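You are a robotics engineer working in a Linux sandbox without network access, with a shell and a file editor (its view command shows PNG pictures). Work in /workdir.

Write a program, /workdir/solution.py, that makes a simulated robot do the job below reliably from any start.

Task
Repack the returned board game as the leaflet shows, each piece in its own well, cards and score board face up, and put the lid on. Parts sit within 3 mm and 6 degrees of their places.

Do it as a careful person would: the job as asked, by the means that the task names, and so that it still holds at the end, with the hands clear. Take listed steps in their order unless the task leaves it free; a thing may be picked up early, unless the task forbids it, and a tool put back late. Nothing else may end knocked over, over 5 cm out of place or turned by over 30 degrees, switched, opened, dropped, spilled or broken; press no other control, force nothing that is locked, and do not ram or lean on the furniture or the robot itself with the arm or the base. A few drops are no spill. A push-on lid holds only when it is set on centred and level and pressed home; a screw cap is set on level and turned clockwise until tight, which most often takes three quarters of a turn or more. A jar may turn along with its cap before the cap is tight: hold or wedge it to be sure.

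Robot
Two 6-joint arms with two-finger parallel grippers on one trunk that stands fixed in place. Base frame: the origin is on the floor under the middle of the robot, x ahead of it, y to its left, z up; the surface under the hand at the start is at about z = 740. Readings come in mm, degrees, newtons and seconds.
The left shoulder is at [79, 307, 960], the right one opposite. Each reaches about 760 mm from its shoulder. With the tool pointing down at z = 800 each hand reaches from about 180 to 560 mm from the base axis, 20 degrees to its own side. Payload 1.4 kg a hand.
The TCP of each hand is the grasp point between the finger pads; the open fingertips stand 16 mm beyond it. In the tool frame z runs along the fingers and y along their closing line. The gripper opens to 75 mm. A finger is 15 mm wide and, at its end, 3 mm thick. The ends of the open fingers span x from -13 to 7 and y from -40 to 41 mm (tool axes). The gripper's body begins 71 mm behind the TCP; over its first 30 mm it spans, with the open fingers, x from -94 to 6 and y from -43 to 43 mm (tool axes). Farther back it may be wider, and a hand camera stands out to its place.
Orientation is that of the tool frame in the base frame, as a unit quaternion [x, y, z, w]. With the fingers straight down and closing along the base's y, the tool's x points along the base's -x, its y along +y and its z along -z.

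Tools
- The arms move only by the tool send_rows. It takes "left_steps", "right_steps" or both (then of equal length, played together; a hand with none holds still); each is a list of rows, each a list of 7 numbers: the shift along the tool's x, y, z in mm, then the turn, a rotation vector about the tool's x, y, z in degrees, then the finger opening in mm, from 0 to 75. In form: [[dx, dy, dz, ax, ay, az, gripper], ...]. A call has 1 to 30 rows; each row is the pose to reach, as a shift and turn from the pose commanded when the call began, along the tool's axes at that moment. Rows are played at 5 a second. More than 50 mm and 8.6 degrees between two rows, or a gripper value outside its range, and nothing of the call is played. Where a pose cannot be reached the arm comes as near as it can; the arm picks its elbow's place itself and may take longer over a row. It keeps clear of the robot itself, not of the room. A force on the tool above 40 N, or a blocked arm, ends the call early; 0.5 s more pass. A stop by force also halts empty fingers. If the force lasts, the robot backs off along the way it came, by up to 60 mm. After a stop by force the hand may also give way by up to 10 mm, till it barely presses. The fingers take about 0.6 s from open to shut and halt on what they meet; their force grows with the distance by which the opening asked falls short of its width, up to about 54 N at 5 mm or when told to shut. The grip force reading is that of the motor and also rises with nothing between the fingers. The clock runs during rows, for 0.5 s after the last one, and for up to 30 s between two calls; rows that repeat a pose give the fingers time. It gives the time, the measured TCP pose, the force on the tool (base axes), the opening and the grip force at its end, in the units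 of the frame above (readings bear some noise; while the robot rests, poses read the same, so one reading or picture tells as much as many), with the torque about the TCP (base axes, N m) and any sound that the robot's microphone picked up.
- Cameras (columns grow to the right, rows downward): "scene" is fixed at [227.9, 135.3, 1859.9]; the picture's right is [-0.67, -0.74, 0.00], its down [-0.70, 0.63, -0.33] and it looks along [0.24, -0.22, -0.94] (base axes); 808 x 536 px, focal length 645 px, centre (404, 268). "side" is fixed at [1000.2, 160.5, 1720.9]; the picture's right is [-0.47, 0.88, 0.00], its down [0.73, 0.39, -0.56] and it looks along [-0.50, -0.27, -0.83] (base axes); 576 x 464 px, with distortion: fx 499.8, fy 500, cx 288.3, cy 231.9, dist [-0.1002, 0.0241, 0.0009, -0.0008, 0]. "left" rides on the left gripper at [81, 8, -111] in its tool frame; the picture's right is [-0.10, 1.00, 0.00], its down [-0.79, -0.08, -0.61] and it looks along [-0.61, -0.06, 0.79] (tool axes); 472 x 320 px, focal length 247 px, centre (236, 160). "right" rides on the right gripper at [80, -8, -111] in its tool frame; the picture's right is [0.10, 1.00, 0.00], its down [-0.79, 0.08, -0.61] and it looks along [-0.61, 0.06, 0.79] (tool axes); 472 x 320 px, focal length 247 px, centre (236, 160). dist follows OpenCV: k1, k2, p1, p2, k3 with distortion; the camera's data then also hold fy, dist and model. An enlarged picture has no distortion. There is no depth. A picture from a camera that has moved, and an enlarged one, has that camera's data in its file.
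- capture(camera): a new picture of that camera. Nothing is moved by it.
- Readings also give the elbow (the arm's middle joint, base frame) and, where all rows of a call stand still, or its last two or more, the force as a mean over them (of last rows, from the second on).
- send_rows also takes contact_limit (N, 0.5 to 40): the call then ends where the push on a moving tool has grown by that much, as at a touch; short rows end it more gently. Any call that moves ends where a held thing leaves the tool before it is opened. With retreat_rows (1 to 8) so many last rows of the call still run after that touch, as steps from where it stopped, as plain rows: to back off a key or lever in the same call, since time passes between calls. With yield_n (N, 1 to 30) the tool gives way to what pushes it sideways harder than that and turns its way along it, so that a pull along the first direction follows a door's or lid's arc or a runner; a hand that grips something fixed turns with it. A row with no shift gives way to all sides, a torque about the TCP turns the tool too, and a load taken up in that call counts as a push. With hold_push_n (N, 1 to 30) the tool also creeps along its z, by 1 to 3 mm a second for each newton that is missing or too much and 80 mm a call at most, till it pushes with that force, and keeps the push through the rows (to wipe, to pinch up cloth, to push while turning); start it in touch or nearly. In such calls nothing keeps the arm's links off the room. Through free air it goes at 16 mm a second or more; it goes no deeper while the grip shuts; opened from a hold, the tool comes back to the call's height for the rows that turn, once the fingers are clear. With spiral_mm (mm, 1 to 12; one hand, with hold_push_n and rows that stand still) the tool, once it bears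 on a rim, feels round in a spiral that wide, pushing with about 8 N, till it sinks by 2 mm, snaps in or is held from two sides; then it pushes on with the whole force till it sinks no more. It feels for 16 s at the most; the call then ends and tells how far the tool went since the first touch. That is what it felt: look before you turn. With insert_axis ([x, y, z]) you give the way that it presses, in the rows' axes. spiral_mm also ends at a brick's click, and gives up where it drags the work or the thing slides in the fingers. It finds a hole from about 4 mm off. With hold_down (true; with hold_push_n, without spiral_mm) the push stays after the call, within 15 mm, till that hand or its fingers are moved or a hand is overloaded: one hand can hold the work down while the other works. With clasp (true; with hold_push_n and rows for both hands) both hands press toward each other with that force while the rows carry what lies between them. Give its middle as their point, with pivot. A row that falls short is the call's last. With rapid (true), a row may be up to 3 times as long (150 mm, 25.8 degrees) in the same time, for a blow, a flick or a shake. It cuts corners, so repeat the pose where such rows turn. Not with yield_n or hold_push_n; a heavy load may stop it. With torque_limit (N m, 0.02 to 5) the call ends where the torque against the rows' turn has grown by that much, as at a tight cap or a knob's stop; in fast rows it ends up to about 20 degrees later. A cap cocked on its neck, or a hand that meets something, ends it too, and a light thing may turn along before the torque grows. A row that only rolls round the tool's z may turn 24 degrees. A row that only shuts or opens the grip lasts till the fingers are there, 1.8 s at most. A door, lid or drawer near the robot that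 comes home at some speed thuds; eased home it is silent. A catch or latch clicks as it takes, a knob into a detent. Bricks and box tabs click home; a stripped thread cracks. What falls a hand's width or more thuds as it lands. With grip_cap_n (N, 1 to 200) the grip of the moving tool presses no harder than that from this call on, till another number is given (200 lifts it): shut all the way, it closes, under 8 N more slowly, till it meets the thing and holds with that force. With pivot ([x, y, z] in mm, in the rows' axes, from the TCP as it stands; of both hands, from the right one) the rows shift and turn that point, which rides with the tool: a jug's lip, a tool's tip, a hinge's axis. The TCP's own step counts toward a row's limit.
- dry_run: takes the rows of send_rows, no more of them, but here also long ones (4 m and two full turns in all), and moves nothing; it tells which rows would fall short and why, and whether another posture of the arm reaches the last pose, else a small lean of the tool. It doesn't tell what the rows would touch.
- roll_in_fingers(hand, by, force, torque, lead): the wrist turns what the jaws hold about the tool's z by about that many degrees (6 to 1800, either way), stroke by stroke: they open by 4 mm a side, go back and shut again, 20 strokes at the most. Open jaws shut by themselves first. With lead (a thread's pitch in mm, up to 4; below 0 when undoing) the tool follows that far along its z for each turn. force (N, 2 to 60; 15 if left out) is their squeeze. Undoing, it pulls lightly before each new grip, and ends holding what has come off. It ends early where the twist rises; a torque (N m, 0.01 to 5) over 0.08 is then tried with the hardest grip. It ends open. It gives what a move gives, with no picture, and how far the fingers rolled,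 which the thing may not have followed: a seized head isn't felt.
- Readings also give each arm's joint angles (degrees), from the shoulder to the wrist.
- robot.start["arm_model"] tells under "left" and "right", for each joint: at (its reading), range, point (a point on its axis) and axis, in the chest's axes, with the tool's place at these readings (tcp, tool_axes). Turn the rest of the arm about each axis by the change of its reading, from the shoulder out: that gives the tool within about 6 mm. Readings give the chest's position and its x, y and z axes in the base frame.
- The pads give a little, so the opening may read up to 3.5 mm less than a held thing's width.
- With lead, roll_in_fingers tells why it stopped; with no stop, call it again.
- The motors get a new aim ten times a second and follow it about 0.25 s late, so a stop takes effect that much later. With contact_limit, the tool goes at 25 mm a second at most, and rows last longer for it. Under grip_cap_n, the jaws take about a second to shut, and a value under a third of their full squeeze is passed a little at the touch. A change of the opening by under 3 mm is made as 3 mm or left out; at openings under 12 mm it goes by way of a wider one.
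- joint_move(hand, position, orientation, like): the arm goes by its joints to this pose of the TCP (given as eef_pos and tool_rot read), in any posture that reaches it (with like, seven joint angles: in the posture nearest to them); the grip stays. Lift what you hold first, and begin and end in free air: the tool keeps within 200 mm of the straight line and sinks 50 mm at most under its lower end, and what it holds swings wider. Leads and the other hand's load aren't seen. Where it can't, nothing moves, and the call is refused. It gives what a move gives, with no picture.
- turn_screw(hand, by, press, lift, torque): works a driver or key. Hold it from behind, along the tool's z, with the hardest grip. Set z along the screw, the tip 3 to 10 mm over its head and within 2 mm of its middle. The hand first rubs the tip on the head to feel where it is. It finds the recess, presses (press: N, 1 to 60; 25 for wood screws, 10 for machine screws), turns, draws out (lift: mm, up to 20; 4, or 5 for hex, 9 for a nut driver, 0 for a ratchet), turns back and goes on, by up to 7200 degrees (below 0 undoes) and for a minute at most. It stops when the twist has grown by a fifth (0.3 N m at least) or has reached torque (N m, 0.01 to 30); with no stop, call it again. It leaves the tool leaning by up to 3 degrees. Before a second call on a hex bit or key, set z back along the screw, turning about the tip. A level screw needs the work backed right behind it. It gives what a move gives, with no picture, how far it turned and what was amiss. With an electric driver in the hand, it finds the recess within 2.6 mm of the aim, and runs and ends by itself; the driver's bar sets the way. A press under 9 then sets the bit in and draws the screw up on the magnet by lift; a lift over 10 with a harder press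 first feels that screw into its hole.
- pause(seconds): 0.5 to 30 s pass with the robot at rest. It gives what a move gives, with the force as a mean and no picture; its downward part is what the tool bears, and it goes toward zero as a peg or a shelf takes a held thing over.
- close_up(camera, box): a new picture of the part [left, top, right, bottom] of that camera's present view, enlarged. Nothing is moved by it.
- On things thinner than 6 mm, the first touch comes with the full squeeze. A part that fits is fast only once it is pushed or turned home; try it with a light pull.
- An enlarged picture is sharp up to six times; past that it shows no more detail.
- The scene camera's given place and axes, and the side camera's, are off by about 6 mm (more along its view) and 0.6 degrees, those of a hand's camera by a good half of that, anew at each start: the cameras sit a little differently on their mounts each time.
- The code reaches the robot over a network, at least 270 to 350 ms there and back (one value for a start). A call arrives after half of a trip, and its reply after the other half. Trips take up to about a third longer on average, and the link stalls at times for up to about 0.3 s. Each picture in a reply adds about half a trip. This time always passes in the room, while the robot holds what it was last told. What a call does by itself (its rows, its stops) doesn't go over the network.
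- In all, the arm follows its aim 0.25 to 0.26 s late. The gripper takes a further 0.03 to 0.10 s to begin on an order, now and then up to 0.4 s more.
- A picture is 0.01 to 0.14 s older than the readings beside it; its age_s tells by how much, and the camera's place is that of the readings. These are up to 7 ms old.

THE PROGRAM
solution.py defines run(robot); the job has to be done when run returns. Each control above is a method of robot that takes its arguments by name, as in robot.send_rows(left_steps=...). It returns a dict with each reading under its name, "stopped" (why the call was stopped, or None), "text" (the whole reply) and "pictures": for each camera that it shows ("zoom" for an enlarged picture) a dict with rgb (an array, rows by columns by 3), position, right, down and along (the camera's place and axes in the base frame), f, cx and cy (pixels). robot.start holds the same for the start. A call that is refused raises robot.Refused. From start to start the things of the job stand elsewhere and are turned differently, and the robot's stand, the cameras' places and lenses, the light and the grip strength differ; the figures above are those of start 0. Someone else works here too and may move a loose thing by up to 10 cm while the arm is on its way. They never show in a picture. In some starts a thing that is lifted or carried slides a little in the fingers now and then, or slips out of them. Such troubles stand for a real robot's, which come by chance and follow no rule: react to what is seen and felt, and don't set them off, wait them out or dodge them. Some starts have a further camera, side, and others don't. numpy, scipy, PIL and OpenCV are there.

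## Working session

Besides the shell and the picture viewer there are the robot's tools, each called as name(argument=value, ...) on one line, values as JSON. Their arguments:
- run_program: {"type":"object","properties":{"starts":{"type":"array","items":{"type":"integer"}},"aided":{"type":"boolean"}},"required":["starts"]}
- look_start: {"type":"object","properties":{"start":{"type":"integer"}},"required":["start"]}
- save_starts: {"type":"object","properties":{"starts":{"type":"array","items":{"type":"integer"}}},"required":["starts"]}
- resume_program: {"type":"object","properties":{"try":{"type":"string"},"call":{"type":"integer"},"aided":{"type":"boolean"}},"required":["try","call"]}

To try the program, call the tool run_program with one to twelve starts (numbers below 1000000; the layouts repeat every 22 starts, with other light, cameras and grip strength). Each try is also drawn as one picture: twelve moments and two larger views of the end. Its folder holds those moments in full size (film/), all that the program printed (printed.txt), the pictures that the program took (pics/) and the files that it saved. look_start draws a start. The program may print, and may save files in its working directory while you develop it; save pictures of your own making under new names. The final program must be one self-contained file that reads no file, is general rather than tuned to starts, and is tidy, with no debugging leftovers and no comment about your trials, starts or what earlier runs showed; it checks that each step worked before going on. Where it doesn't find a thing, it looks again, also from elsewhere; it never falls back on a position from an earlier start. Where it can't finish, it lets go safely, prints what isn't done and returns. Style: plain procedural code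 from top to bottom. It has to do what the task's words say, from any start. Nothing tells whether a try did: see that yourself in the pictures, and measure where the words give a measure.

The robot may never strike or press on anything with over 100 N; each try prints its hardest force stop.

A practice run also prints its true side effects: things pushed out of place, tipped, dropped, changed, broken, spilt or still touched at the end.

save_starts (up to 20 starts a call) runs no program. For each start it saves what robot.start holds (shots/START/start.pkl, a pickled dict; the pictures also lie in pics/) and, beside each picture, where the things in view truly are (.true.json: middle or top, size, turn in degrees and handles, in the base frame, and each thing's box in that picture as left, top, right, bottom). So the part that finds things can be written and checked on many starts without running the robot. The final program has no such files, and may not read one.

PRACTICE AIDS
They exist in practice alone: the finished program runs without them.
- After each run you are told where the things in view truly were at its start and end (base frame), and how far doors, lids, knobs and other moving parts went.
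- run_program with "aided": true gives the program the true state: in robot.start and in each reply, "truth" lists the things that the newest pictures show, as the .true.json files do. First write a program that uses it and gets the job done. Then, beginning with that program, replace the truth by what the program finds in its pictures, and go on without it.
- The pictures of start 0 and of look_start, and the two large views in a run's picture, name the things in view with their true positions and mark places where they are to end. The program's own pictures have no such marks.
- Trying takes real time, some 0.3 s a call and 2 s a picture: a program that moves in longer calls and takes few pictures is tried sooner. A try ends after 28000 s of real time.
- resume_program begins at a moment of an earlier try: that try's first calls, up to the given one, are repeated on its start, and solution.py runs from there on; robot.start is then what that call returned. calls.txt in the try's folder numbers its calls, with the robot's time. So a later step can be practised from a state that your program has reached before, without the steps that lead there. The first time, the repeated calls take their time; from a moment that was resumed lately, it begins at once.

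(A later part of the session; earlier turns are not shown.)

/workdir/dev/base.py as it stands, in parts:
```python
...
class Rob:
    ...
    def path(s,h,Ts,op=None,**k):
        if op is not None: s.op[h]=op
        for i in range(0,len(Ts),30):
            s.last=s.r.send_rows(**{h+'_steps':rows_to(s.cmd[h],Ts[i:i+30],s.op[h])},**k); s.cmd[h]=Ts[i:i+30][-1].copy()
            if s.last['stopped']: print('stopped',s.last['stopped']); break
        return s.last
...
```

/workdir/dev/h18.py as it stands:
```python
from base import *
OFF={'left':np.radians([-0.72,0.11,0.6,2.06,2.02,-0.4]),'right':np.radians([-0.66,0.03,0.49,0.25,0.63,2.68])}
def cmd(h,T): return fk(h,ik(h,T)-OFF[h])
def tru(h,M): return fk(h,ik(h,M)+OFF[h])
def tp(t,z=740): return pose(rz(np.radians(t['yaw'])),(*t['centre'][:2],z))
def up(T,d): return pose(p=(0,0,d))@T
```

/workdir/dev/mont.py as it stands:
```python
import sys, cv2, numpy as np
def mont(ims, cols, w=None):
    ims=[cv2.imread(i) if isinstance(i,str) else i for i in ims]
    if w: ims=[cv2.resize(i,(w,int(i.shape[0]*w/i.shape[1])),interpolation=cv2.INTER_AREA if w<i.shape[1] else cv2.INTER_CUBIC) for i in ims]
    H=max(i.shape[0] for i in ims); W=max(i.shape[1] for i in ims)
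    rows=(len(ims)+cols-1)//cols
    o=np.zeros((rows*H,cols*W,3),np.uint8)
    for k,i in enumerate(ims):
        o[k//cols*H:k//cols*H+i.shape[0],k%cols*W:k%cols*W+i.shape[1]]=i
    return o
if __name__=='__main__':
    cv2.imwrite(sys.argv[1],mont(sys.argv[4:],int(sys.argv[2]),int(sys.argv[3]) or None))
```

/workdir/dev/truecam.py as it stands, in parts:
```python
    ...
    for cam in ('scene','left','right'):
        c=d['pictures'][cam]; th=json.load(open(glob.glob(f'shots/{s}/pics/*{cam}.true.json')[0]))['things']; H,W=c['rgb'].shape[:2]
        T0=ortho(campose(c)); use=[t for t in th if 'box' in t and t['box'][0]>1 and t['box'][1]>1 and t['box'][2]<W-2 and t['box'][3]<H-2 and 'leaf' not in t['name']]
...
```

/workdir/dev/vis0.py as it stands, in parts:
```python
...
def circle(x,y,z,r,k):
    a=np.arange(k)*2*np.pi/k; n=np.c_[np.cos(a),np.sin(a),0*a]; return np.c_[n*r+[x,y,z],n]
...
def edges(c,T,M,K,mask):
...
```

View /workdir/v/c.png

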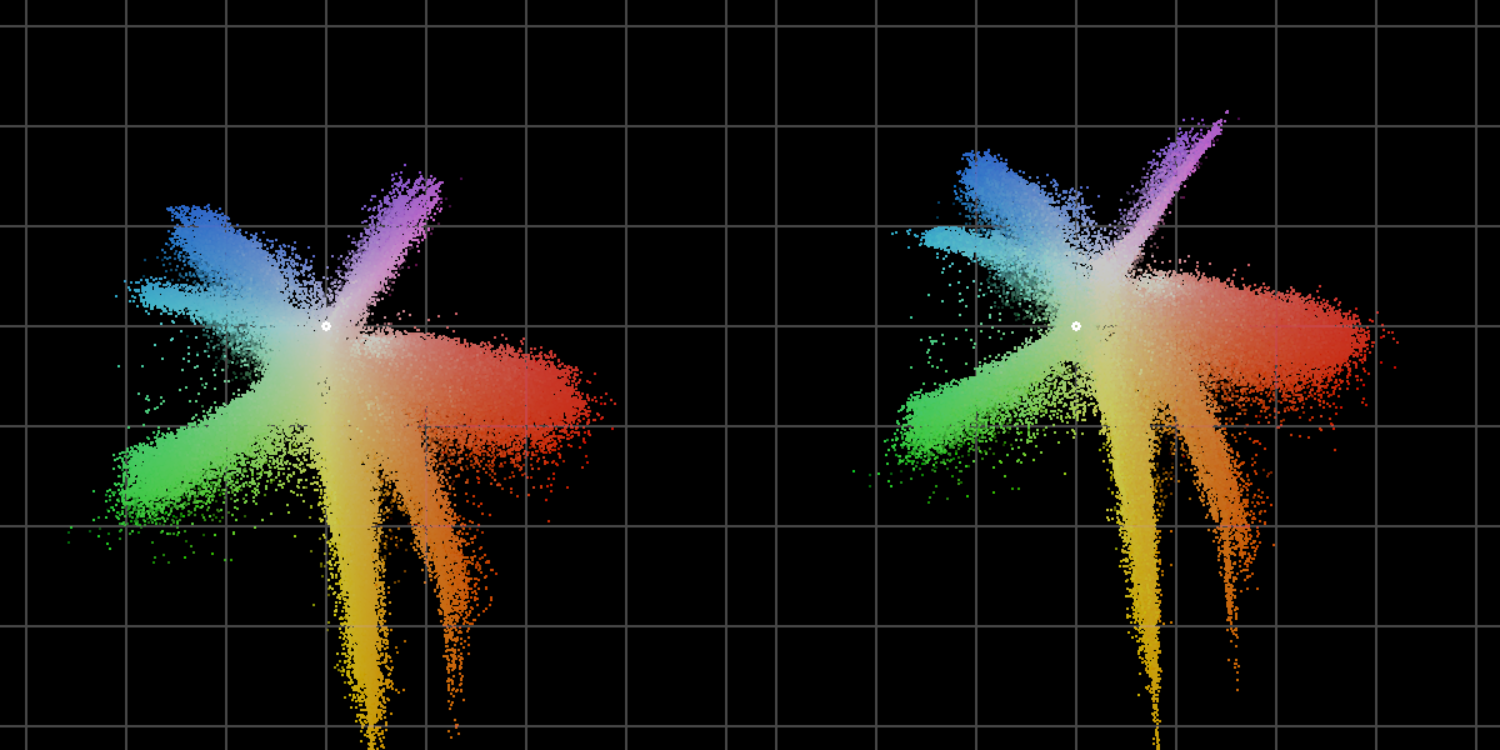

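```bash
mkdir -p /workdir/src; cd /workdir/src; cat > p0_head.py <<'EOF'
"""Repack a board game as its leaflet shows and put the lid on.

The program finds the things in the pictures, measures how far the arms and
cameras lie from their readings, pulls the box within reach of both hands, sets
each piece into its well under the eye of the hand camera, and lifts the lid on
between both hands. Every step is checked, and is done again if it went wrong.

Lengths are in mm and angles in radians. Poses are 4x4 matrices.
"""
from types import SimpleNamespace as Record

import cv2
import numpy as np
from numpy.linalg import inv, norm
from scipy.linalg import block_diag
from scipy.spatial.transform import Rotation

DEG = np.pi / 180
TABLE = 740.0
HANDS = {"left": 1, "right": -1}
X, Y, Z = 0, 1, 2


class Trouble(Exception):
    """A step did not work out: let go, look again and start it afresh."""


# ---------------------------------------------------------------- geometry

def shift(x=0.0, y=0.0, z=0.0):
    pose = np.eye(4)
    pose[:3, 3] = x, y, z
    return pose


def turn(axis, angle):
    """The pose, or stack of poses, that turns about an axis."""
    angle = np.asarray(angle, float)
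    pose = np.tile(np.eye(4), angle.shape + (1, 1))
    i, j = (axis + 1) % 3, (axis + 2) % 3
    pose[..., i, i] = pose[..., j, j] = np.cos(angle)
    pose[..., j, i] = np.sin(angle)
    pose[..., i, j] = -np.sin(angle)
    return pose


def on_table(x, y, yaw=0.0):
    return shift(x, y, TABLE) @ turn(Z, yaw)


def raised(pose, height):
    return shift(z=height) @ pose


def carry(pose, points):
    """Points of a frame, as seen from outside it."""
    return np.asarray(points, float) @ np.swapaxes(pose[..., :3, :3], -1, -2) + pose[..., None, :3, 3]


def as_step(pose):
    """A pose as six numbers: its shift and its rotation vector."""
    return np.r_[pose[:3, 3], Rotation.from_matrix(pose[:3, :3]).as_rotvec()]


def as_pose(step):
    pose = shift(*step[:3])
    pose[:3, :3] = Rotation.from_rotvec(step[3:]).as_matrix()
    return pose


def adjoint(pose):
    """Carries a small step from inside a frame to outside it."""
    axes = pose[:3, :3]
    return np.block([[axes, np.cross(pose[:3, 3], axes.T).T], [np.zeros((3, 3)), axes]])


def between(start, end, mm, degrees):
    """Poses on the straight way from start (left out) to end, in steps no longer than given."""
    step = as_step(inv(start) @ end)
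    count = int(max(1, np.ceil(norm(step[:3]) / mm), np.ceil(norm(step[3:]) / (degrees * DEG))))
    return [start @ as_pose(step * k / count) for k in range(1, count + 1)]


def yaw_of(pose):
    return np.arctan2(-pose[0, 1], pose[1, 1])


def wrapped(angle):
    return (angle + np.pi) % (2 * np.pi) - np.pi


def ramp(value, zero, one):
    return np.clip((value - zero) / (one - zero), 0, 1)


def around(count, span=2 * np.pi):
    return np.arange(count) * span / count


EOF
cat > p1_arm.py <<'EOF'
# ---------------------------------------------------------------- the arms

DOWN = np.diag([-1.0, 1, -1, 1])
UPPER_ARM, FOREARM, FOREARM_RISE, WRIST_LINK = 264.0, 245.0, 60.0, 74.0
WRIST_TO_TCP = np.array([-44.0, 0, -166.3])
JOINT_AXES = (Z, Y, Y, Y, X, Z)
JOINT_LOW = np.array([-148, -88, 22, -88, 2, -118]) * DEG
JOINT_HIGH = np.array([173, 118, 175, 88, 178, 118]) * DEG
PARKED = np.array([-80, -5, 100, 85, 90, 0]) * DEG
LINK_MASSES = ((1, (0, 0, 132), 1.24), (2, (120, 0, 55), 0.85), (3, (0, 0, -50), 0.46),
               (4, (0, 0, -20), 0.35), (5, (-5, 0, -70), 0.65))

# A finger in slices across the tool's z: z, least x, and thickness.
FINGER = np.array([(16, -4.5, 2.0), (0, -20, 4.3), (-12, -32, 6.3), (-39, -60, 17), (-52, -94, 23), (-70, -94, 23)])
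FINGER_FRONT = 7.0
PAD = np.array([0.0, 0, 10])


def shoulder(hand):
    return np.array([60.0, 300 * HANDS[hand], 960])


def joint_signs(hand):
    return np.array([-HANDS[hand], 1, 1, 1, HANDS[hand], HANDS[hand]])


def link_poses(hand, joints):
    """The frames of the six joints and, last, of the tool."""
    angles = (joints - np.array([0, 0, 90, 90, 90, 0]) * DEG) * joint_signs(hand)
    links = (shoulder(hand), (20, 0, 0), (0, 0, UPPER_ARM), (FOREARM, 0, FOREARM_RISE), (0, 0, -WRIST_LINK), (0, 0, 0))
    poses = [np.eye(4)]
    for link, axis, angle in zip(links, JOINT_AXES, angles):
        poses.append(poses[-1] @ shift(*link) @ turn(axis, angle))
    return poses[1:] + [poses[-1] @ shift(*WRIST_TO_TCP) @ DOWN]


def tool_at(hand, joints):
    return link_poses(hand, joints)[-1]


def joints_for(hand, tool):
    """The joint angles for a tool pose or a stack of them; nan where the arm is too short."""
    flange = tool @ DOWN
    wrist = tool[..., :3, 3] - flange[..., :3, :3] @ WRIST_TO_TCP - shoulder(hand)
    bearing = np.arctan2(wrist[..., 1], wrist[..., 0])
    local = turn(Z, -bearing) @ flange
    pitch = np.arctan2(local[..., 0, 2], local[..., 2, 2])
    lean = np.arcsin(np.clip(-local[..., 1, 2], -1, 1))
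    roll = np.arctan2(local[..., 1, 0], local[..., 1, 1])
    out = np.hypot(wrist[..., 0], wrist[..., 1]) - 20 + WRIST_LINK * np.sin(pitch)
    up = wrist[..., 2] + WRIST_LINK * np.cos(pitch)
    forearm = np.hypot(FOREARM, FOREARM_RISE)
    cosine = (out ** 2 + up ** 2 - UPPER_ARM ** 2 - forearm ** 2) / (2 * UPPER_ARM * forearm)
    bend = np.arccos(np.where(np.abs(cosine) <= 1, cosine, np.nan))
    second = np.arctan2(out, up) - np.arctan2(forearm * np.sin(bend), UPPER_ARM + forearm * np.cos(bend))
    third = bend + np.arctan2(FOREARM_RISE, FOREARM)
    side = HANDS[hand]
    return np.stack([-side * bearing, second, third, pitch + np.pi - second - third,
                     np.pi / 2 + side * lean, side * roll], -1)


def weight_torques(hand, joints):
    """What the arm's own weight puts on each joint, in N m."""
    poses = link_poses(hand, joints)
    torques = np.zeros(6)
    for link, point, mass in LINK_MASSES:
        middle = carry(poses[link], [point])[0]
        for j in range(link + 1):
            lever, axis = (middle - poses[j][:3, 3]) / 1000, poses[j][:3, JOINT_AXES[j]]
            torques[j] += 9.81 * mass * (axis[1] * lever[0] - axis[0] * lever[1])
    return torques * joint_signs(hand)


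def finger_piece(slices, side, opening):
    return np.array([(x, side * (opening / 2 + y), z)
                     for z, back, thick in slices for x in (back, FINGER_FRONT) for y in (0, thick)])


def hand_pieces(opening):
    """The hand as convex pieces, the two fingertips first."""
    fingers = [finger_piece(slices, side, opening) for slices in (FINGER[:3], FINGER[2:]) for side in (1, -1)]
    return fingers + [shift(-46, 0, -90)[:3, 3] + block(108, 124, 44)]


def hand_points(opening):
    """Balls that cover the hand where it could touch something: rows of x, y, z and radius."""
    heights = np.r_[16:-20:-3.0, -20:-53:-6.0]
    back, thick = (np.interp(-heights, -FINGER[:, 0], FINGER[:, k]) for k in (1, 2))
    balls = [(x, side * (opening / 2 + y), z, 0) for z, b, t in zip(heights, back, thick)
             for side in (1, -1) for x in (b, FINGER_FRONT) for y in (0, t)]
    balls += [(x, side * (opening / 2 + y), z, 0) for side in (1, -1)
              for x, y, z in ((1, 1, 16), (-76, 0, -46), (-76, 20, -46), (-94, 0, -52), (-94, 23, -52))]
    balls += [(x, y, -80, 10) for x in (-88, -58, -30, 0) for y in (-52, -26, 0, 26, 52)]
    balls += [(80, 0, -111, 20), (50, 0, -122, 12), (20, 0, -130, 12), (-44, 0, -130, 50), (-44, 0, -185, 45)]
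    return np.array(balls)


EOF
cat > p2_things.py <<'EOF'
# ---------------------------------------------------------------- the game

BOX_X, BOX_Y, BOX_TOP, WALL = 110.0, 75.0, 48.0, 2.0
INSERT_TOP, FENCE_TOP, WELL_GAP = 22.0, 45.0, 1.2
LID_SIZE = np.array([226.0, 156, 32])
EVERY_WAY = turn(Z, around(24))


def block(x, y, z, rounding=0.0):
    """The corner points of a block about the origin."""
    corners = np.array([(i, j, k) for i in (-1, 1) for j in (-1, 1) for k in (-1, 1)])
    if not rounding:
        return corners * (x / 2, y / 2, z / 2)
    ways = np.array([(i, j, k) for i in range(3) for j in range(3) for k in range(3)][1:], float)
    ways = np.unique(np.round(ways / norm(ways, axis=1)[:, None], 3), axis=0)
    return (corners[:, None] * (np.array([x, y, z]) / 2 - rounding + rounding * ways)).reshape(-1, 3)


def lathe(profile):
    """The points of a round body, from pairs of radius and height."""
    angles = around(40)
    return np.vstack([np.c_[r * np.cos(angles), r * np.sin(angles), np.full(40, z)] for r, z in profile])


def new_thing(name, size, parts, **more):
    """Parts are convex and make the outline; marks are flat colours on top of them.

    Rests are the ways in which the thing lies on a table, turns the ways in which it looks the same.
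    A grip is the tool's pose in the thing's frame with the width between the pads.
    """
    size = np.array(size, float)
    thing = Record(name=name, size=size, parts=parts, marks=[], solids=[(np.zeros(3), size / 2)],
                   rests=[shift(z=size[2] / 2)], turns=np.eye(4)[None], grips=[], seat=None, rim=INSERT_TOP,
                   found=False, holder=None, packed=False, tries=0)
    thing.__dict__.update(more)
    return thing


def grips(height, widths, tilts=(-20, -10, 0, 10, 20, 32, 44, 54), along=0.0):
    """Grips with the pads at a height, for each pair of yaw and width and each tilt."""
    return [(shift(along, 0, height) @ turn(Z, yaw * DEG) @ turn(Y, -tilt * DEG) @ DOWN @ shift(*-PAD), width)
            for yaw, width in widths for tilt in tilts]


def new_cards(colour, x):
    return new_thing(colour + " cards", (66, 45, 18), [(block(66, 45, 18, 0.8), colour)], seat=shift(x, 32, 24),
                     turns=turn(Z, around(2)), grips=grips(5, [(0, 45), (90, 66)]))


def new_tub():
    parts = [(lathe([(18, 7), (18, 12.3), (17.3, 13)]), "yellow"), (lathe([(17.4, -13), (17.4, 7)]), "grey")]
    return new_thing("tub", (36, 36, 26), parts, seat=shift(78, 32, 17), turns=EVERY_WAY, grips=grips(9, [(0, 36)]))


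def new_timer():
    caps = [(lathe([(11, 28 * s), (11, 34.3 * s), (10.3, 35 * s)]), "green") for s in (1, -1)]
    lying = turn(Y, 90 * DEG)
    return new_thing("timer", (22, 22, 70), caps + [(lathe([(10, -28), (10, 28)]), None)],
                     rests=[shift(z=35), raised(lying, 11)], seat=shift(62, -17, 21) @ lying,
                     turns=np.concatenate([EVERY_WAY, EVERY_WAY @ turn(Y, np.pi)]),
                     grips=grips(0, [(0, 21)], (0, 20, 40, 50, 56, 62, 70, 80, 90, 100, 110, 122, 134, 144)))


def new_die(name, x):
    return new_thing(name, (18, 18, 18), [(block(18, 18, 18, 1.5), "red")], seat=shift(x, -50, 21),
                     turns=turn(Z, around(4)), grips=grips(5, [(0, 18)]),
                     marks=[(lathe([(1.9, 9)]) + (4.7 * i, 4.7 * j, 0), "white")
                            for i, j in ((0, 0), (1, 1), (1, -1), (-1, 1), (-1, -1))])


def new_pawn(colour, x):
    head = [(6.5 * np.sin(a), 9.5 - 6.5 * np.cos(a)) for a in np.linspace(0.3, np.pi, 12)]
    profiles = [[(9, -16), (9, -12), (7.5, -8.5)], [(7.5, -8.5), (5, -4)], [(5, -4), (4, 0)], [(4, 0), (4, 5)], head]
    return new_thing(colour + " pawn", (18, 18, 32), [(lathe(p), colour) for p in profiles], seat=shift(x, -43, 23),
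                     rests=[shift(z=16), raised(turn(Y, 96 * DEG), 7.6)], turns=EVERY_WAY,
                     grips=grips(9.5, [(0, 13)]))


def new_board():
    stripes = [(block(188, 8, 0) + (0, y, 6), colour)
               for y, colour in ((15, "red"), (5, "yellow"), (-5, "green"), (-15, "blue"))]
    return new_thing("score board", (200, 50, 12), [(block(200, 50, 12, 0.8), "tan")], marks=stripes,
                     seat=shift(0, 32, 39), rim=FENCE_TOP, grips=grips(3.5, [(0, 50), (180, 50)]))


def new_lid():
    marks = [(block(226, 84, 0) + (0, 36, 16), "tan"), (block(226, 72, 0) + (0, -42, 16), "teal")]
    return new_thing("lid", LID_SIZE, [(block(*LID_SIZE), "teal")], marks=marks,
                     seat=shift(z=BOX_TOP + WALL - LID_SIZE[2] / 2), rim=BOX_TOP)


def new_box():
    """The box's frame lies in the middle of its floor, y towards the wells of the cards."""
    solids = [((0, 0, INSERT_TOP / 2), (BOX_X - WALL, BOX_Y - WALL, INSERT_TOP / 2))]
    for s in (1, -1):
        solids += [((s * (BOX_X - 1), 0, BOX_TOP / 2), (1, BOX_Y, BOX_TOP / 2)),
                   ((0, s * (BOX_Y - 1), BOX_TOP / 2), (BOX_X, 1, BOX_TOP / 2)),
                   ((s * 104, 32, 34), (3, 31, 12)),
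                   ((s * 98, 3.8, 34), (8, 2.6, 12)), ((s * 98, 60.2, 34), (8, 2.6, 12))]
    shell = block(2 * BOX_X, 2 * BOX_Y, BOX_TOP) + (0, 0, BOX_TOP / 2)
    return new_thing("box", (2 * BOX_X, 2 * BOX_Y, BOX_TOP), [(shell, "teal")], rests=[np.eye(4)],
                     solids=[(np.array(middle, float), np.array(half, float)) for middle, half in solids])


def new_pieces():
    """What goes into the box, in the leaflet's order."""
    pawns = [new_pawn(colour, x) for colour, x in (("green", -85), ("red", -54), ("blue", -23), ("yellow", 8))]
    return [new_cards("orange", -64), new_cards("purple", 14), new_tub(), new_timer(),
            new_die("first die", 46), new_die("second die", 82), *pawns, new_board()]


def extent(thing, pose):
    """The least and the greatest coordinates of a thing at a pose."""
    points = carry(pose, np.vstack([points for points, _ in thing.parts]))
    return points.min(0), points.max(0)


def rectangle_edge(x, y, z, half_x, half_y):
    """Points round a level rectangle, each with its outward direction."""
    rows = []
    for out, along, depth, length in (((1, 0), (0, 1), half_x, half_y), ((0, 1), (1, 0), half_y, half_x)):
        places = np.linspace(3 - length, length - 3, int(length / 2) + 1)
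        rows += [(x + s * depth * out[0] + t * along[0], y + s * depth * out[1] + t * along[1], z,
                  s * out[0], s * out[1], 0) for s in (1, -1) for t in places]
    return np.array(rows)


def box_edges(pieces):
    """Edge points of the box, and their kinds: 0 a well's rim, 1 the wall's foot inside,
    2 and 3 the wall's top inside and outside, 4 the wall's foot outside."""
    wells = []
    for piece in pieces[:-1]:
        low, high = extent(piece, piece.seat)
        (x, y, _), (half_x, half_y, _) = (low + high) / 2, (high - low) / 2 + WELL_GAP
        if len(piece.turns) == len(EVERY_WAY):
            angles = around(int(2 * half_x) + 4)
            out = np.c_[np.cos(angles), np.sin(angles), 0 * angles]
            wells.append(np.c_[out * half_x + (x, y, INSERT_TOP), out])
        else:
            wells.append(rectangle_edge(x, y, INSERT_TOP, half_x, half_y))
    groups = [np.vstack(wells)] + [rectangle_edge(0, 0, z, BOX_X - inset, BOX_Y - inset)
                                   for z, inset in ((INSERT_TOP, WALL), (BOX_TOP, WALL), (BOX_TOP, 0), (0, 0))]
    return np.vstack(groups), np.concatenate([np.full(len(group), k) for k, group in enumerate(groups)])


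EOF
cat > p3_belief.py <<'EOF'
# ---------------------------------------------------------------- what is known
# One Kalman filter holds the errors of the arms and the cameras and the poses of the things.

OFFSET_SPREAD = np.array([1, 1, 1, 3, 3, 3]) * DEG
SAG = np.array([0, 0.07, 0.07, 0.7, 0.7, 0.3]) * DEG
PLAY_SPREAD = np.array([0.17, 0.1, 0.1, 0.15, 0.15, 0.15]) * DEG


def spread(mm, degrees):
    return np.r_[np.broadcast_to(mm, 3), np.broadcast_to(degrees, 3) * DEG]


def flat_spread(mm, degrees):
    """The doubt about a thing that lies on the table."""
    return spread((mm, mm, 0.2), (0.1, 0.1, degrees))


def add_unknown(w, name, value, doubt):
    w.value[name], w.index[name] = value, slice(len(w.cov), len(w.cov) + 6)
    w.cov = block_diag(w.cov, np.diag(doubt ** 2))


def picture_pose(picture):
    pose = shift(*picture["position"])
    axes = np.stack([picture["right"], picture["down"], picture["along"]], 1)
    pose[:3, :3] = Rotation.from_matrix(axes).as_matrix()
    return pose


def read_pose(reply, hand):
    pose = shift(*reply[hand + "_eef_pos"])
    pose[:3, :3] = Rotation.from_quat(reply[hand + "_tool_rot"]).as_matrix()
    return pose


def new_world(robot):
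    w = Record(robot=robot, value={}, index={}, cov=np.zeros((0, 0)), arms={}, tints={}, box=new_box(),
               lid=new_lid(), pieces=new_pieces(), leaflet=None, mat=None, work_pose=None, calibrated=False)
    w.things = [w.box, w.lid] + w.pieces
    w.box.edges, w.box.kinds = box_edges(w.pieces)
    w.box.marks = [(block(2 * (BOX_X - WALL), 2 * (BOX_Y - WALL), 0) + (0, 0, INSERT_TOP), "grey")]
    pictures = robot.start["pictures"]
    for hand in HANDS:
        pose = read_pose(robot.start, hand)
        mount = inv(pose) @ picture_pose(pictures[hand])
        w.arms[hand] = Record(command=pose, joints=joints_for(hand, pose), mount=mount, opening=75.0,
                              width=robot.start[hand + "_gripper_width"], parked=False)
        add_unknown(w, hand + " offset", np.zeros(6), OFFSET_SPREAD)
        add_unknown(w, hand + " sag", SAG.copy(), 0.6 * SAG + 1e-6)
        add_unknown(w, hand + " play", np.zeros(6), PLAY_SPREAD)
        add_unknown(w, hand, mount, spread(4, 0.4))
    add_unknown(w, "scene", picture_pose(pictures["scene"]), spread((5, 5, 8), 0.6))
    for thing in w.things:
        add_unknown(w, thing.name, np.eye(4), np.ones(6))
    w.first_cov = w.cov.copy()
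    return w


def note_joints(w, hand, joints):
    """Takes in a new reading; the more a joint has turned, the less is known of its play."""
    arm, at = w.arms[hand], w.index[hand + " play"]
    keep = 0.97 * np.exp(-np.abs(joints - arm.joints) / (0.8 * DEG))
    arm.joints = joints
    w.value[hand + " play"] *= keep
    w.cov[at] *= keep[:, None]
    w.cov[:, at] *= keep
    w.cov[at, at] += np.diag((1 - keep ** 2) * PLAY_SPREAD ** 2)


def joint_error(w, hand, joints):
    return w.value[hand + " offset"] + w.value[hand + " sag"] * weight_torques(hand, joints)


def tool_belief(w, hand):
    """The tool's true pose, and how it changes with the unknowns."""
    read = w.arms[hand].joints
    poses = link_poses(hand, read + joint_error(w, hand, read) + w.value[hand + " play"])
    by_joint = np.stack([adjoint(inv(poses[-1]) @ pose)[:, 3 + axis] for pose, axis in zip(poses, JOINT_AXES)], 1)
    by_joint *= joint_signs(hand)
    slope = np.zeros((6, len(w.cov)))
    slope[:, w.index[hand + " offset"]] = slope[:, w.index[hand + " play"]] = by_joint
    slope[:, w.index[hand + " sag"]] = by_joint * weight_torques(hand, read)
    return poses[-1], slope


def belief(w, name, holder):
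    """The pose of a camera or thing, which may ride on a hand, and how it changes with the unknowns."""
    base, slope = tool_belief(w, holder) if holder else (np.eye(4), np.zeros((6, len(w.cov))))
    if name is None:
        return base, slope
    slope = adjoint(inv(w.value[name])) @ slope
    slope[:, w.index[name]] += np.eye(6)
    return base @ w.value[name], slope


def tool_pose(w, hand):
    return tool_belief(w, hand)[0]


def camera_belief(w, camera):
    return belief(w, camera, camera if camera in HANDS else None)


def pose_of(w, thing):
    return belief(w, thing.name, thing.holder)[0] if thing.holder else w.value[thing.name]


def loosen(w, thing, doubt):
    """Adds doubt about a thing's pose, along the axes of its holder or else of the base."""
    axes, at = w.value[thing.name][:3, :3], w.index[thing.name]
    inward = block_diag(axes.T, axes.T)
    w.cov[at, at] += inward @ np.diag(doubt ** 2) @ inward.T


def suppose(w, thing, pose, doubt, holder=None):
    """Forgets what was known of a thing and takes it to be at a pose."""
    at = w.index[thing.name]
    w.cov[at] = w.cov[:, at] = 0
    w.value[thing.name] = inv(tool_pose(w, holder)) @ pose if holder else pose.copy()
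    thing.found, thing.holder = True, holder
    loosen(w, thing, doubt)


def learn(w, slope, prior, step, information):
    """Takes in a fitted step of a relative pose, with the information that the picture gave on it."""
    weight = inv(prior)
    gain = w.cov @ slope.T
    change = gain @ weight @ step
    w.cov -= gain @ (weight - weight @ inv(information + weight) @ weight) @ gain.T
    w.cov = (w.cov + w.cov.T) / 2
    for name, at in w.index.items():
        value = w.value[name]
        w.value[name] = value + change[at] if value.ndim == 1 else value @ as_pose(change[at])


EOF
cat > p4_sight.py <<'EOF'
# ---------------------------------------------------------------- pictures

# Hue and its tolerance in degrees, and the saturations between which a colour comes to count.
COLOURS = {"red": (-10, 22, 0.2, 0.4), "orange": (-58, 16, 0.15, 0.35), "yellow": (-85, 13, 0.3, 0.55),
           "tan": (-68, 24, 0.1, 0.22), "green": (-147, 22, 0.4, 0.56), "teal": (160, 26, 0.15, 0.3),
           "blue": (136, 24, 0.2, 0.4), "purple": (61, 32, 0.07, 0.2)}
MAT_TINT, MAT_FROM_WHITE = np.array([-0.15, -0.29]), np.array([-0.21, -0.16])
# How red, green and blue change outwards across each kind of edge of the box.
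BOX_CUES = np.array([[0.5, 0.5, 0], [-0.8, 0, 0.3], [-0.8, 0, 0.3], [0.7, 0.3, -0.6], [0.7, 0.3, -0.8]])


def chroma(rgb):
    logs = np.log(rgb + 8)
    return logs[..., ::2] - logs[..., 1:2]


def likeness(view, rgb, colour):
    """How much each pixel looks like a colour, from 0 to 1."""
    from_mat = chroma(rgb) - view.tint
    if colour == "mat":
        return ramp(norm(from_mat, axis=-1), 0.2, 0.11)
    tone = from_mat + MAT_FROM_WHITE
    saturation, level = norm(tone, axis=-1), rgb[..., 1] / view.level
    if colour == "white":
        return ramp(saturation, 0.3, 0.2) * ramp(level, 1.05, 1.3)
    if colour == "grey":
        return ramp(saturation, 0.22, 0.14) * ramp(level, 0.2, 0.35)
    if colour == "dark":
        return ramp(saturation, 0.4, 0.25) * ramp(level, 0.75, 0.55) * ramp(norm(from_mat, axis=-1), 0.08, 0.16)
    hue, tolerance, faint, clear = COLOURS[colour]
    off = np.abs(wrapped(np.arctan2(tone[..., 1], tone[..., 0]) - hue * DEG)) / DEG
    return ramp(saturation, faint, clear) * ramp(off, 1.4 * tolerance, 0.8 * tolerance)


def new_view(w, camera, picture):
    rgb = cv2.GaussianBlur(np.asarray(picture["rgb"], np.float32), (0, 0), 0.7)
    view = Record(camera=camera, rgb=rgb, f=picture["f"], centre=np.array([picture["cx"], picture["cy"]]),
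                  size=np.array(rgb.shape[1::-1]), joints=None)
    if camera in HANDS:
        joints = joints_for(camera, picture_pose(picture) @ inv(w.arms[camera].mount))
        view.joints = joints if np.isfinite(joints).all() else w.arms[camera].joints
        note_joints(w, camera, view.joints)
    sample = rgb[::4, ::4]
    tones = chroma(sample)
    mat = (norm(tones - MAT_TINT, axis=-1) < 0.17) & (sample[..., 1] > 50)
    if mat.mean() > 0.15:
        w.tints[camera] = np.median(tones[mat], 0), np.median(sample[mat, 1])
    view.tint, view.level = w.tints.get(camera, (MAT_TINT, 125.0))
    return view


def take_view(w, camera):
    view = new_view(w, camera, w.robot.capture(camera=camera)["pictures"][camera])
    return view


def project(view, points):
    """Pixels of points given in the camera's frame."""
    return view.centre + view.f * points[..., :2] / np.maximum(points[..., 2:], 5)


def take_close_view(w, camera, points, margin):
    """An enlarged picture of the points and a margin in mm around them."""
    first = w.robot.start["pictures"][camera]
    size = np.array(first["rgb"].shape[1::-1])
    local = carry(inv(camera_belief(w, camera)[0]), points)
    pixels = project(Record(f=first["f"], centre=np.array([first["cx"], first["cy"]])), local)
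    low, high = np.clip(pixels.min(0), 0, size), np.clip(pixels.max(0), 0, size)
    share = max(1 / 6, ((high - low + 2 * margin * first["f"] / max(local[:, 2].mean(), 50)) / size).max())
    if share > 0.85:
        return take_view(w, camera)
    corner = np.clip((low + high - share * size) / 2, 0, size * (1 - share))
    reply = w.robot.close_up(camera=camera, box=np.r_[corner, corner + share * size].tolist())
    return new_view(w, camera, reply["pictures"]["zoom"])


def view_of(w, camera, thing, margin=8.0):
    return take_close_view(w, camera, carry(pose_of(w, thing), np.vstack([p for p, _ in thing.parts])), margin)


def sample(view, pixels):
    flat = (pixels.reshape(len(pixels), -1, 2) - 0.5).astype(np.float32)
    rgb = cv2.remap(view.rgb, flat, None, cv2.INTER_LINEAR, borderMode=cv2.BORDER_REPLICATE)
    return rgb.reshape(pixels.shape[:-1] + (3,))


def hull(pixels):
    """The indices of the corners of a convex outline, and the outward normals of its sides."""
    order = cv2.convexHull(pixels.astype(np.float32), returnPoints=False).ravel()
    sides = np.roll(pixels[order], -1, 0) - pixels[order]
    return order, sides[:, ::-1] * (1, -1) / (norm(sides, axis=1)[:, None] + 1e-9)


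def outside(pixels, outline):
    """How far pixels lie outside the convex outline of other pixels; below 0 inside it."""
    order, normals = hull(outline)
    return (pixels @ normals.T - (outline[order] * normals).sum(1)).max(-1)


def hand_outlines(w, view):
    """The outlines of the hands that may hide something in a picture."""
    to_camera = inv(camera_belief(w, view.camera)[0])
    outlines = []
    for hand, arm in w.arms.items():
        if hand == view.camera or not (arm.parked or view.camera in HANDS):
            pieces = hand_pieces(arm.width)
            if hand != view.camera:
                pieces += [block(130, 110, 170) + (-44, 0, -190), block(100, 40, 40) + (50, 0, -118)]
            outlines += [project(view, carry(to_camera @ tool_pose(w, hand), piece)) for piece in pieces]
    return outlines


def in_sight(view, pixels, outlines, margin):
    free = ((pixels > margin) & (pixels < view.size - margin)).all(-1)
    for outline in outlines:
        free &= outside(pixels, outline) > margin
    return free


def solids_of(w, things):
    """The blocks that make up things, as pairs of a pose and half sizes."""
    return [(pose @ shift(*middle), half) for thing in things if thing.found
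            for pose in [pose_of(w, thing)] for middle, half in thing.solids]


def blocked(points, eye, solids):
    """Which points are hidden from an eye by solids."""
    hidden = np.zeros(len(points), bool)
    for pose, half in solids:
        local = carry(inv(pose), np.vstack([points, eye]))
        ray = local[-1] - local[:-1] + 1e-9
        a, b = (0.2 - half - local[:-1]) / ray, (half - 0.2 - local[:-1]) / ray
        enter, leave = np.minimum(a, b).max(1), np.maximum(a, b).min(1)
        hidden |= (leave > np.maximum(enter, 0)) & (enter < 1)
    return hidden


# ---------------------------------------------------------------- matching coloured shapes

def match(w, view, thing, poses, reach, facing=False, from_above=False, ground="mat"):
    """Slides a thing's coloured shape over a picture, level or facing the camera, by up to reach.

    The poses share one place. Gives the best few pairs of a score from 0 to 1 and a pose.
    """
    camera = camera_belief(w, view.camera)[0]
    plane = shift(*poses[0][:3, 3])
    if facing:
        plane[:3, :3] = camera[:3, :3]
    else:
        plane[2, 3] = extent(thing, poses[0])[1][2] - thing.size.min() / 5
    eye = np.array([0, 0, 1e5]) if from_above else (inv(plane) @ camera)[:3, 3]
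    cell = np.sqrt(thing.size[:2].prod()) / (9 if from_above else 24)
    cell = min(cell, 6.0 if from_above else 2.5)
    shapes = []
    for pose in poses:
        parts = sorted(thing.parts, key=lambda part: -norm(carry(pose, part[0]).mean(0) - camera[:3, 3]))
        local = [(carry(inv(plane) @ pose, points), colour) for points, colour in parts + thing.marks]
        shapes.append([((eye + (p - eye) * eye[2] / (eye[2] - p[:, 2:]))[:, :2] / cell, colour) for p, colour in local])
    ring = 2 if from_above else 4
    half = int(min(max(np.abs(p).max() for shape in shapes for p, _ in shape), 120)) + ring + 1
    moves = (np.broadcast_to(reach, 2) / cell).astype(int) + 1
    grid = np.meshgrid(*[np.arange(-half - m, half + m + 1) * cell for m in moves], [0.0])
    points = carry(inv(camera) @ plane, np.stack(grid, -1)[:, :, 0])
    pixels = project(view, points)
    seen = in_sight(view, pixels, [] if thing.name is None else hand_outlines(w, view), 1) & (points[..., 2] > 20)
    if from_above:
        rgb = sample(view, pixels)
    else:
        blur = 0.4 * cell * view.f / norm(eye)
        rgb = sample(Record(rgb=cv2.GaussianBlur(view.rgb, (0, 0), blur)), pixels)
    colours = sorted({colour for _, colour in thing.parts + thing.marks if colour})
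    glare = 0.5 * likeness(view, rgb, "white")
    layers = [likeness(view, rgb, colour) for colour in colours]
    backdrop = likeness(view, rgb, "mat") if ground == "mat" else 1 - np.max(layers, 0)
    layers = [np.maximum(layer, glare * (colour != "dark")) for layer, colour in zip(layers, colours)]

    def total(layer, mask):
        return cv2.matchTemplate((layer * seen).astype(np.float32), mask.astype(np.float32), cv2.TM_CCORR)

    scores = []
    for shape in shapes:
        labels = np.zeros((2 * half + 1, 2 * half + 1), np.uint8)
        for outline, colour in shape:
            corners = cv2.convexHull(np.round((outline + half) * 16).astype(np.int32))
            if colour:
                cv2.fillConvexPoly(labels, corners, 1 + colours.index(colour), shift=4)
            else:
                labels[(cv2.fillConvexPoly(labels * 0, corners, 1, shift=4) > 0) & (labels == 0)] = 255
        body = (labels > 0) & (labels < 255)
        rim = (cv2.distanceTransform((labels == 0).astype(np.uint8), cv2.DIST_L2, 3) <= ring) & (labels == 0)
        inner = sum(total(layer, labels == 1 + k) for k, layer in enumerate(layers))
        scores.append(inner / np.maximum(total(1, body), 0.4 * body.sum())
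                      * total(backdrop, rim) / np.maximum(total(1, rim), 0.3 * rim.sum()))
    best, which = np.max(scores, 0), np.argmax(scores, 0)
    matches = []
    for _ in range(4):
        row, column = np.unravel_index(best.argmax(), best.shape)
        move = plane[:3, :2] @ (np.array([column, row]) - moves) * cell
        matches.append((float(best[row, column]), shift(*move) @ poses[which[row, column]]))
        cv2.circle(best, (int(column), int(row)), int(thing.size[:2].min() / cell), 0, -1)
    return matches


# ---------------------------------------------------------------- fitting edges

def outline_points(view, thing, pose):
    """Points on a thing's outline in its own frame, their outward normals in the picture, and their parts."""
    outlines = [project(view, carry(pose, points)) for points, _ in thing.parts]
    spacing = max(2.0, 0.06 * np.sqrt(thing.size[:2].prod()) * view.f / max(norm(pose[:3, 3]), 120) / 2)
    found = []
    for k, ((points, colour), outline) in enumerate(zip(thing.parts, outlines)):
        if colour is None:
            continue
        order, normals = hull(outline)
        ahead = np.roll(order, -1)
        ends = np.r_[0, np.cumsum(norm(outline[ahead] - outline[order], axis=1))]
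        places = np.interp(np.linspace(0, ends[-1], int(np.clip(ends[-1] / spacing, 8, 500)), endpoint=False) + 0.5,
                           ends, np.arange(len(ends)))
        side = np.minimum(places.astype(int), len(order) - 1)
        samples = points[order[side]] + (places - side)[:, None] * (points[ahead[side]] - points[order[side]])
        pixels, keep = project(view, carry(pose, samples)), np.ones(len(samples), bool)
        for j, (other, other_colour) in enumerate(thing.parts):
            nearer = norm(carry(pose, other).mean(0)) < norm(carry(pose, points).mean(0))
            if j != k and (nearer or other_colour == colour):
                keep &= outside(pixels, outlines[j]) > -0.3
        found.append((samples[keep], normals[side[keep]], np.full(keep.sum(), k)))
    return [np.concatenate(column) for column in zip(*found)]


def box_points(view, box, pose):
    """The same for the edges of the box that stand out from where it is seen, with their kinds."""
    eye, points, out, kinds = inv(pose)[:3, 3], box.edges[:, :3], box.edges[:, 3:], box.kinds
    facing = ((eye - points) * out).sum(1) > 0
    keep = np.where((kinds == 1) | (kinds == 3), ~facing, facing | (kinds == 0))
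    behind = points + (points - eye) * ((BOX_TOP - INSERT_TOP) / max(eye[2] - BOX_TOP, 1))
    keep &= (kinds != 2) | (np.abs(behind[:, :2]) < (BOX_X - 4, BOX_Y - 4)).all(1)
    keep &= ~blocked(points, eye, [(shift(*middle), half) for middle, half in box.solids])
    points, out = points[keep], out[keep]
    pixels = project(view, carry(pose, points))
    along = project(view, carry(pose, points + 0.5 * np.cross((0, 0, 1), out))) - pixels
    normals = along[:, ::-1] * (1, -1) / (norm(along, axis=1)[:, None] + 1e-9)
    normals *= np.sign(((project(view, carry(pose, points + 0.5 * out)) - pixels) * normals).sum(1))[:, None]
    return points, normals, kinds[keep]


def edge_offsets(view, thing, pixels, normals, kinds, reach):
    """How far along its normal each point's edge lies, and how clear that edge is, from 0 to 1."""
    places = np.arange(-reach - 3, reach + 3.01, 0.5)
    line = pixels[:, None] + places[:, None] * normals[:, None]
    across = (normals[:, ::-1] * (1, -1))[:, None]
    profile = sum(sample(view, line + k * across) for k in (-1, 0, 1)) / 3
    inner, outer = profile[:, 4:-8] + 12, profile[:, 8:-4] + 12
    change, places = 2 * (outer - inner) / (outer + inner), places[6:-6]
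    if thing.name == "box":
        strength = (change * BOX_CUES[kinds][:, None]).sum(-1)
    else:
        own = np.zeros(profile.shape[:2])
        for k in np.unique(kinds):
            own[kinds == k] = likeness(view, profile[kinds == k], thing.parts[k][1])
        if thing.name:
            own = np.maximum(own, 0.6 * likeness(view, profile, "white"))
        gate = np.clip(own[:, :-12] - own[:, 12:], 0, 1)
        strength = norm(change - 0.6 * change.mean(-1, keepdims=True), axis=-1) * (0.2 + 0.8 * gate)
    rows = np.arange(len(pixels))
    rank = np.minimum(strength, 0.3 + 0.2 * strength) * np.exp(-0.5 * (places / reach) ** 2)
    at = np.clip(rank.argmax(1), 1, len(places) - 2)
    clear = ramp(strength[rows, at], 0.04, 0.18)
    slope = ((outer - inner) * (change / (outer + inner))[rows, at][:, None]).sum(-1)
    for _ in range(4):
        at = np.clip(at - 1 + np.argmax([slope[rows, at + k] for k in (-1, 0, 1)], 0), 1, len(places) - 2)
    before, peak, after = (slope[rows, at + k] for k in (-1, 0, 1))
    return places[at] + 0.5 * np.clip(0.5 * (before - after) / np.minimum(before - 2 * peak + after, -1e-9), -1, 1), clear


def fit(w, view, thing, start=None, reach=2.5, need=0.45):
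    """Fits a thing's edges to a picture, looking up to reach mm aside, and gives the share that fits.

    The filter learns from it if that share is as large as needed.
    """
    camera, by_camera = camera_belief(w, view.camera)
    world, by_thing = belief(w, thing.name, thing.holder)
    expected = inv(camera) @ world
    slope = by_thing - adjoint(inv(expected)) @ by_camera
    prior = slope @ w.cov @ slope.T + np.diag(spread(0.08, 0.05) ** 2)
    pose = expected if start is None else inv(camera) @ start
    scale = view.f / max(norm(pose[:3, 3]), 120)
    outlines = hand_outlines(w, view) if thing.name else []
    solids = solids_of(w, [other for other in w.things if other is not thing and thing.name])
    tolerance = max(1.0, 0.3 * scale)
    for pixels_aside in np.geomspace(max(reach * scale, 4), max(0.6 * scale, 2.5), 5):
        points, normals, kinds = (box_points if thing.name == "box" else outline_points)(view, thing, pose)
        local = carry(pose, points)
        pixels = project(view, local)
        keep = in_sight(view, pixels, outlines, max(3, scale)) & (local[:, 2] > 20)
        keep &= ~blocked(carry(camera, local), camera[:3, 3], solids)
        if keep.sum() < 12:
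            return 0.0
        points, normals, pixels, kinds = points[keep], normals[keep], pixels[keep], kinds[keep]
        offsets, clear = edge_offsets(view, thing, pixels, normals, kinds, pixels_aside)
        targets = (pixels * normals).sum(1) + offsets
        for _ in range(3):
            local = carry(pose, points)
            errors = targets - (project(view, local) * normals).sum(1)
            pull = np.c_[normals, -(normals * local[:, :2]).sum(1) / local[:, 2]] * view.f / local[:, 2:] @ pose[:3, :3]
            rows = np.c_[pull, np.cross(points, pull)]
            weights = clear / (1 + (4 * errors / pixels_aside) ** 2) * min(1, 40 / len(points)) / (0.4 * tolerance) ** 2
            information = rows.T @ (rows * weights[:, None])
            away = as_step(inv(expected) @ pose)
            pose = pose @ as_pose(np.linalg.solve(information + inv(prior), rows.T @ (weights * errors) - inv(prior) @ away))
    share = float(np.mean((np.abs(errors) < tolerance) & (clear > 0.3)))
    dbg_fit(w, view, thing, locals())  #DBG
    if share >= need:
        learn(w, slope, prior, as_step(inv(expected) @ pose), information)
    return share


EOF
cat > ../dev/build.py <<'EOF'
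import sys,glob,re
final='final' in sys.argv
src=''.join(open(f).read() for f in sorted(glob.glob('/workdir/src/p*.py')))
if final: src=''.join(l for l in src.splitlines(True) if '#DBG' not in l)
else: src+='\n\n'+open('/workdir/dev/dbg.py').read()
src=src.rstrip()+'\n'
for a in sys.argv[1:]:
    if a.endswith('.py'): src+='\n\n'+open(a).read()
open('/workdir/solution.py','w').write(src)
print(len(src.splitlines()),'lines')
EOF
cat > ../dev/dbg.py <<'EOF'
import os as _os, pickle as _pickle, time as _time
_D=Record(n=0,log=None,save=True,last=None,keep=False,t0=_time.time())
np.set_printoptions(precision=2,suppress=True,linewidth=200)
def dbg(*a):
    if _D.log is None: _D.log=open('log.txt','w') if _D.save else open('/dev/null','w')
    print(*a,file=_D.log,flush=True)
def dbg_fit(w,view,thing,L):
    _D.n+=1; _D.last=L
    st=as_step(inv(L['expected'])@L['pose']); R=L['world'][:3,:3]
    dbg('  fit',_D.n,view.camera,thing.name,'f%d n%d share %.2f'%(view.f,len(L['points']),L['share']),'step',R@st[:3],R@st[3:]/DEG,'chi %.1f'%np.sqrt(st@inv(L['prior'])@st),'' if L['share']>=L['need'] else 'REJECT')
    im=np.clip(view.rgb[...,::-1],0,255).astype(np.uint8).copy()
    for u,e,c in zip(project(view,carry(L['pose'],L['points'])),L['errors'],L['clear']):
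        cv2.circle(im,(int(u[0]*4-2),int(u[1]*4-2)),3,(0,255,0) if abs(e)<L['tolerance'] and c>.3 else (255,0,255),-1,cv2.LINE_AA,2)
    cv2.putText(im,'%d %s %.2f'%(_D.n,thing.name,L['share']),(4,16),0,.55,(255,255,255),1,cv2.LINE_AA)
    _D.im=im
    if _D.save:
        _os.makedirs('dbg',exist_ok=True); cv2.imwrite('dbg/%04d.jpg'%_D.n,im,[1,85])
        if _D.keep: _pickle.dump(dict(view=Record(**{**view.__dict__,'rgb':np.round(view.rgb).astype(np.uint8)}),name=thing.name,pose=L['pose'],expected=L['expected'],prior=L['prior'],outlines=L['outlines'],camera=L['camera'],solids=L['solids'],share=L['share'],held=thing.holder,width={h:a.width for h,a in w.arms.items()},mount=w.value.get(view.camera)),open('dbg/%04d.pkl'%_D.n,'wb'))
EOF
cd ..; python dev/build.py; cat > dev/o1.py <<'EOF'
import sys,pickle,time; sys.path[:0]=['/workdir','/workdir/dev']
from solution import *
import solution as S
from mont import mont
S._D.save=False
ims=[]
for s in (9,18):
    d=pickle.load(open(f'runs/007_start{s}/data.pkl','rb')); st=pickle.load(open(f'shots/{s}/start.pkl','rb'))
    w=new_world(Record(start=st))
    t=[t for t in pickle.load(open('dev/layouts.pkl','rb'))[s] if 'box' in t['name']][0]
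    suppose(w,w.box,on_table(t['centre'][0]+6,t['centre'][1]-7,(t['yaw']+1)*DEG),flat_spread(10,2))
    V=d['v']; out=[]
    for k in list(range(0,64,5))+list(range(64)):
        h,C,r,c=V[k]; t0=time.time()
        view=new_view(w,h,c); start=None; sc=0
        if len(out)<13:
            B=pose_of(w,w.box); sc,start=match(w,view,w.box,B@turn(Z,np.array([-4,0,4])*DEG),40)[0]
        sh=fit(w,view,w.box,start,reach=7 if start is not None else 3); L=S._D.last; stp=as_step(inv(L['expected'])@L['pose'])
        out.append(np.r_[sh,stp[:3],stp[3:]/DEG,np.sqrt(stp@inv(L['prior'])@stp)])
        if len(out)<=13: print(k,h,round(sc,2),out[-1],round(time.time()-t0,2))
        if len(out) in (1,2,8): ims.append(S._D.im)
    out=np.array(out); print('rms',np.sqrt((out[13:]**2).mean(0)),'min share',out[:,0].min())
    for h in HANDS: print(h,w.value[h+' offset']/DEG,w.value[h+' sag']/DEG,as_step(w.value[h]@inv(w.arms[h].mount)))
    print(pose_of(w,w.box)[:3,3],yaw_of(pose_of(w,w.box))/DEG,t['centre'],t['yaw'])
cv2.imwrite('v/a.png',mont(ims,3))
EOF
python dev/o1.py
```

```text
812 lines
0 right 0.77 [ 0.88 11.71  2.33 -7.8   1.72 -5.01  3.02  2.05] 0.06
5 right 0.79 [ 0.92 -2.02 -1.66 -2.91 -0.38  0.89 -0.11  2.3 ] 0.06
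10 right 0.73 [ 0.88 -8.32  6.87  2.6   0.7   0.85 -0.26  2.02] 0.06
15 right 0.53 [ 0.89 -1.37 -4.41  4.51 -0.49  0.25 -0.09  3.43] 0.06
20 right 0.72 [ 0.89 -1.21 -2.79  1.94 -0.4   0.34  0.26  2.13] 0.06
25 right 0.79 [ 0.89  0.38 -1.97  0.72 -0.23  0.15  0.18  1.37] 0.06
30 right 0.89 [ 0.83 -0.92  2.86 -1.58  0.27 -0.06 -0.17  1.91] 0.06
35 left 0.57 [ 0.86  8.65 10.87  3.86  1.02  1.37 -1.28  2.13] 0.06
40 left 0.87 [ 0.87  0.97 -5.61 -5.4   0.11 -0.24 -0.14  2.59] 0.06
45 left 0.61 [ 0.86 -0.46  3.8   0.09 -0.23 -0.61  0.02  2.08] 0.06
50 left 0.76 [ 0.83  0.5  -1.33  0.9  -0.12 -0.06  0.14  1.69] 0.06
55 left 0.85 [ 0.88 -0.01  0.24  1.31  0.08 -0.08  0.19  1.98] 0.06
60 left 0.81 [ 0.87  0.29  0.96  0.05  0.2  -0.11  0.    1.08] 0.06
rms [0.88 1.01 1.06 0.85 0.12 0.13 0.14 1.42] min share 0.8181818181818182
left [-1.72 -0.61  0.57  1.69 -0.29  1.46] [0.   0.04 0.07 0.7  0.52 0.29] [-0.67 -3.3   0.69  0.    0.    0.  ]
right [ 1.48 -1.68  0.81 -2.09  0.91  4.56] [0.   0.1  0.06 0.58 0.79 0.3 ] [ 0.57  0.19 -2.1   0.    0.01  0.  ]
[391.09  38.83 739.97] -173.71487815397975 [393.0, 31.0, 764.0] -175.0
0 right 0.81 [  0.92 -13.32   9.65  -6.32   1.29  -0.37   1.83   1.88] 0.06
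5 right 0.77 [ 0.92  9.77 10.57  3.5  -0.1   0.2   0.21  2.74] 0.06
10 right 0.84 [ 0.94  1.26 -2.39 -0.33 -0.27  0.01 -0.3   1.3 ] 0.06
15 right 0.72 [ 0.9  -1.6   0.37 -1.54 -0.15  0.27 -0.13  1.49] 0.06
20 right 0.77 [ 0.95  0.63  2.1   0.42  0.13 -0.01  0.18  1.26] 0.06
25 right 0.92 [ 0.94 -2.3   0.48 -0.7  -0.05  0.4   0.29  1.7 ] 0.06
30 right 0.9 [ 0.93  0.86 -1.78 -0.24 -0.2   0.01 -0.24  1.34] 0.06
35 left 0.38 [ 0.88 -5.53 -9.15  8.54 -3.    0.53 -0.1   1.53] 0.06
40 left 0.79 [ 0.9  -4.31 -4.16 -2.45 -0.36  0.09 -0.45  2.  ] 0.06
45 left 0.7 [ 0.9  -0.94  0.05 -1.61  0.15  0.06 -0.16  1.33] 0.06
50 left 0.84 [ 0.91 -1.24  1.3  -1.69  0.27  0.12 -0.09  1.37] 0.06
55 left 0.88 [ 0.9   1.44  3.09 -0.16 -0.04 -0.17  0.14  1.92] 0.06
60 left 0.83 [ 0.96  0.5  -1.46  2.27 -0.12 -0.56 -0.39  2.19] 0.06
rms [0.91 1.07 1.07 0.69 0.1  0.1  0.18 1.36] min share 0.8015717092337917
left [-0.38 -0.01 -0.43  2.68  2.13 -0.13] [0.   0.05 0.06 0.75 1.02 0.31] [ 2.72  0.02  2.38 -0.    0.01  0.  ]
right [ 0.92 -0.12 -0.62  1.09  0.76  2.83] [0.   0.04 0.06 0.73 0.57 0.3 ] [-3.24  6.64 -2.72 -0.    0.01 -0.  ]
[405.56 -52.06 739.98] 12.081766033330643 [413.0, -58.0, 764.0] 11.0
```

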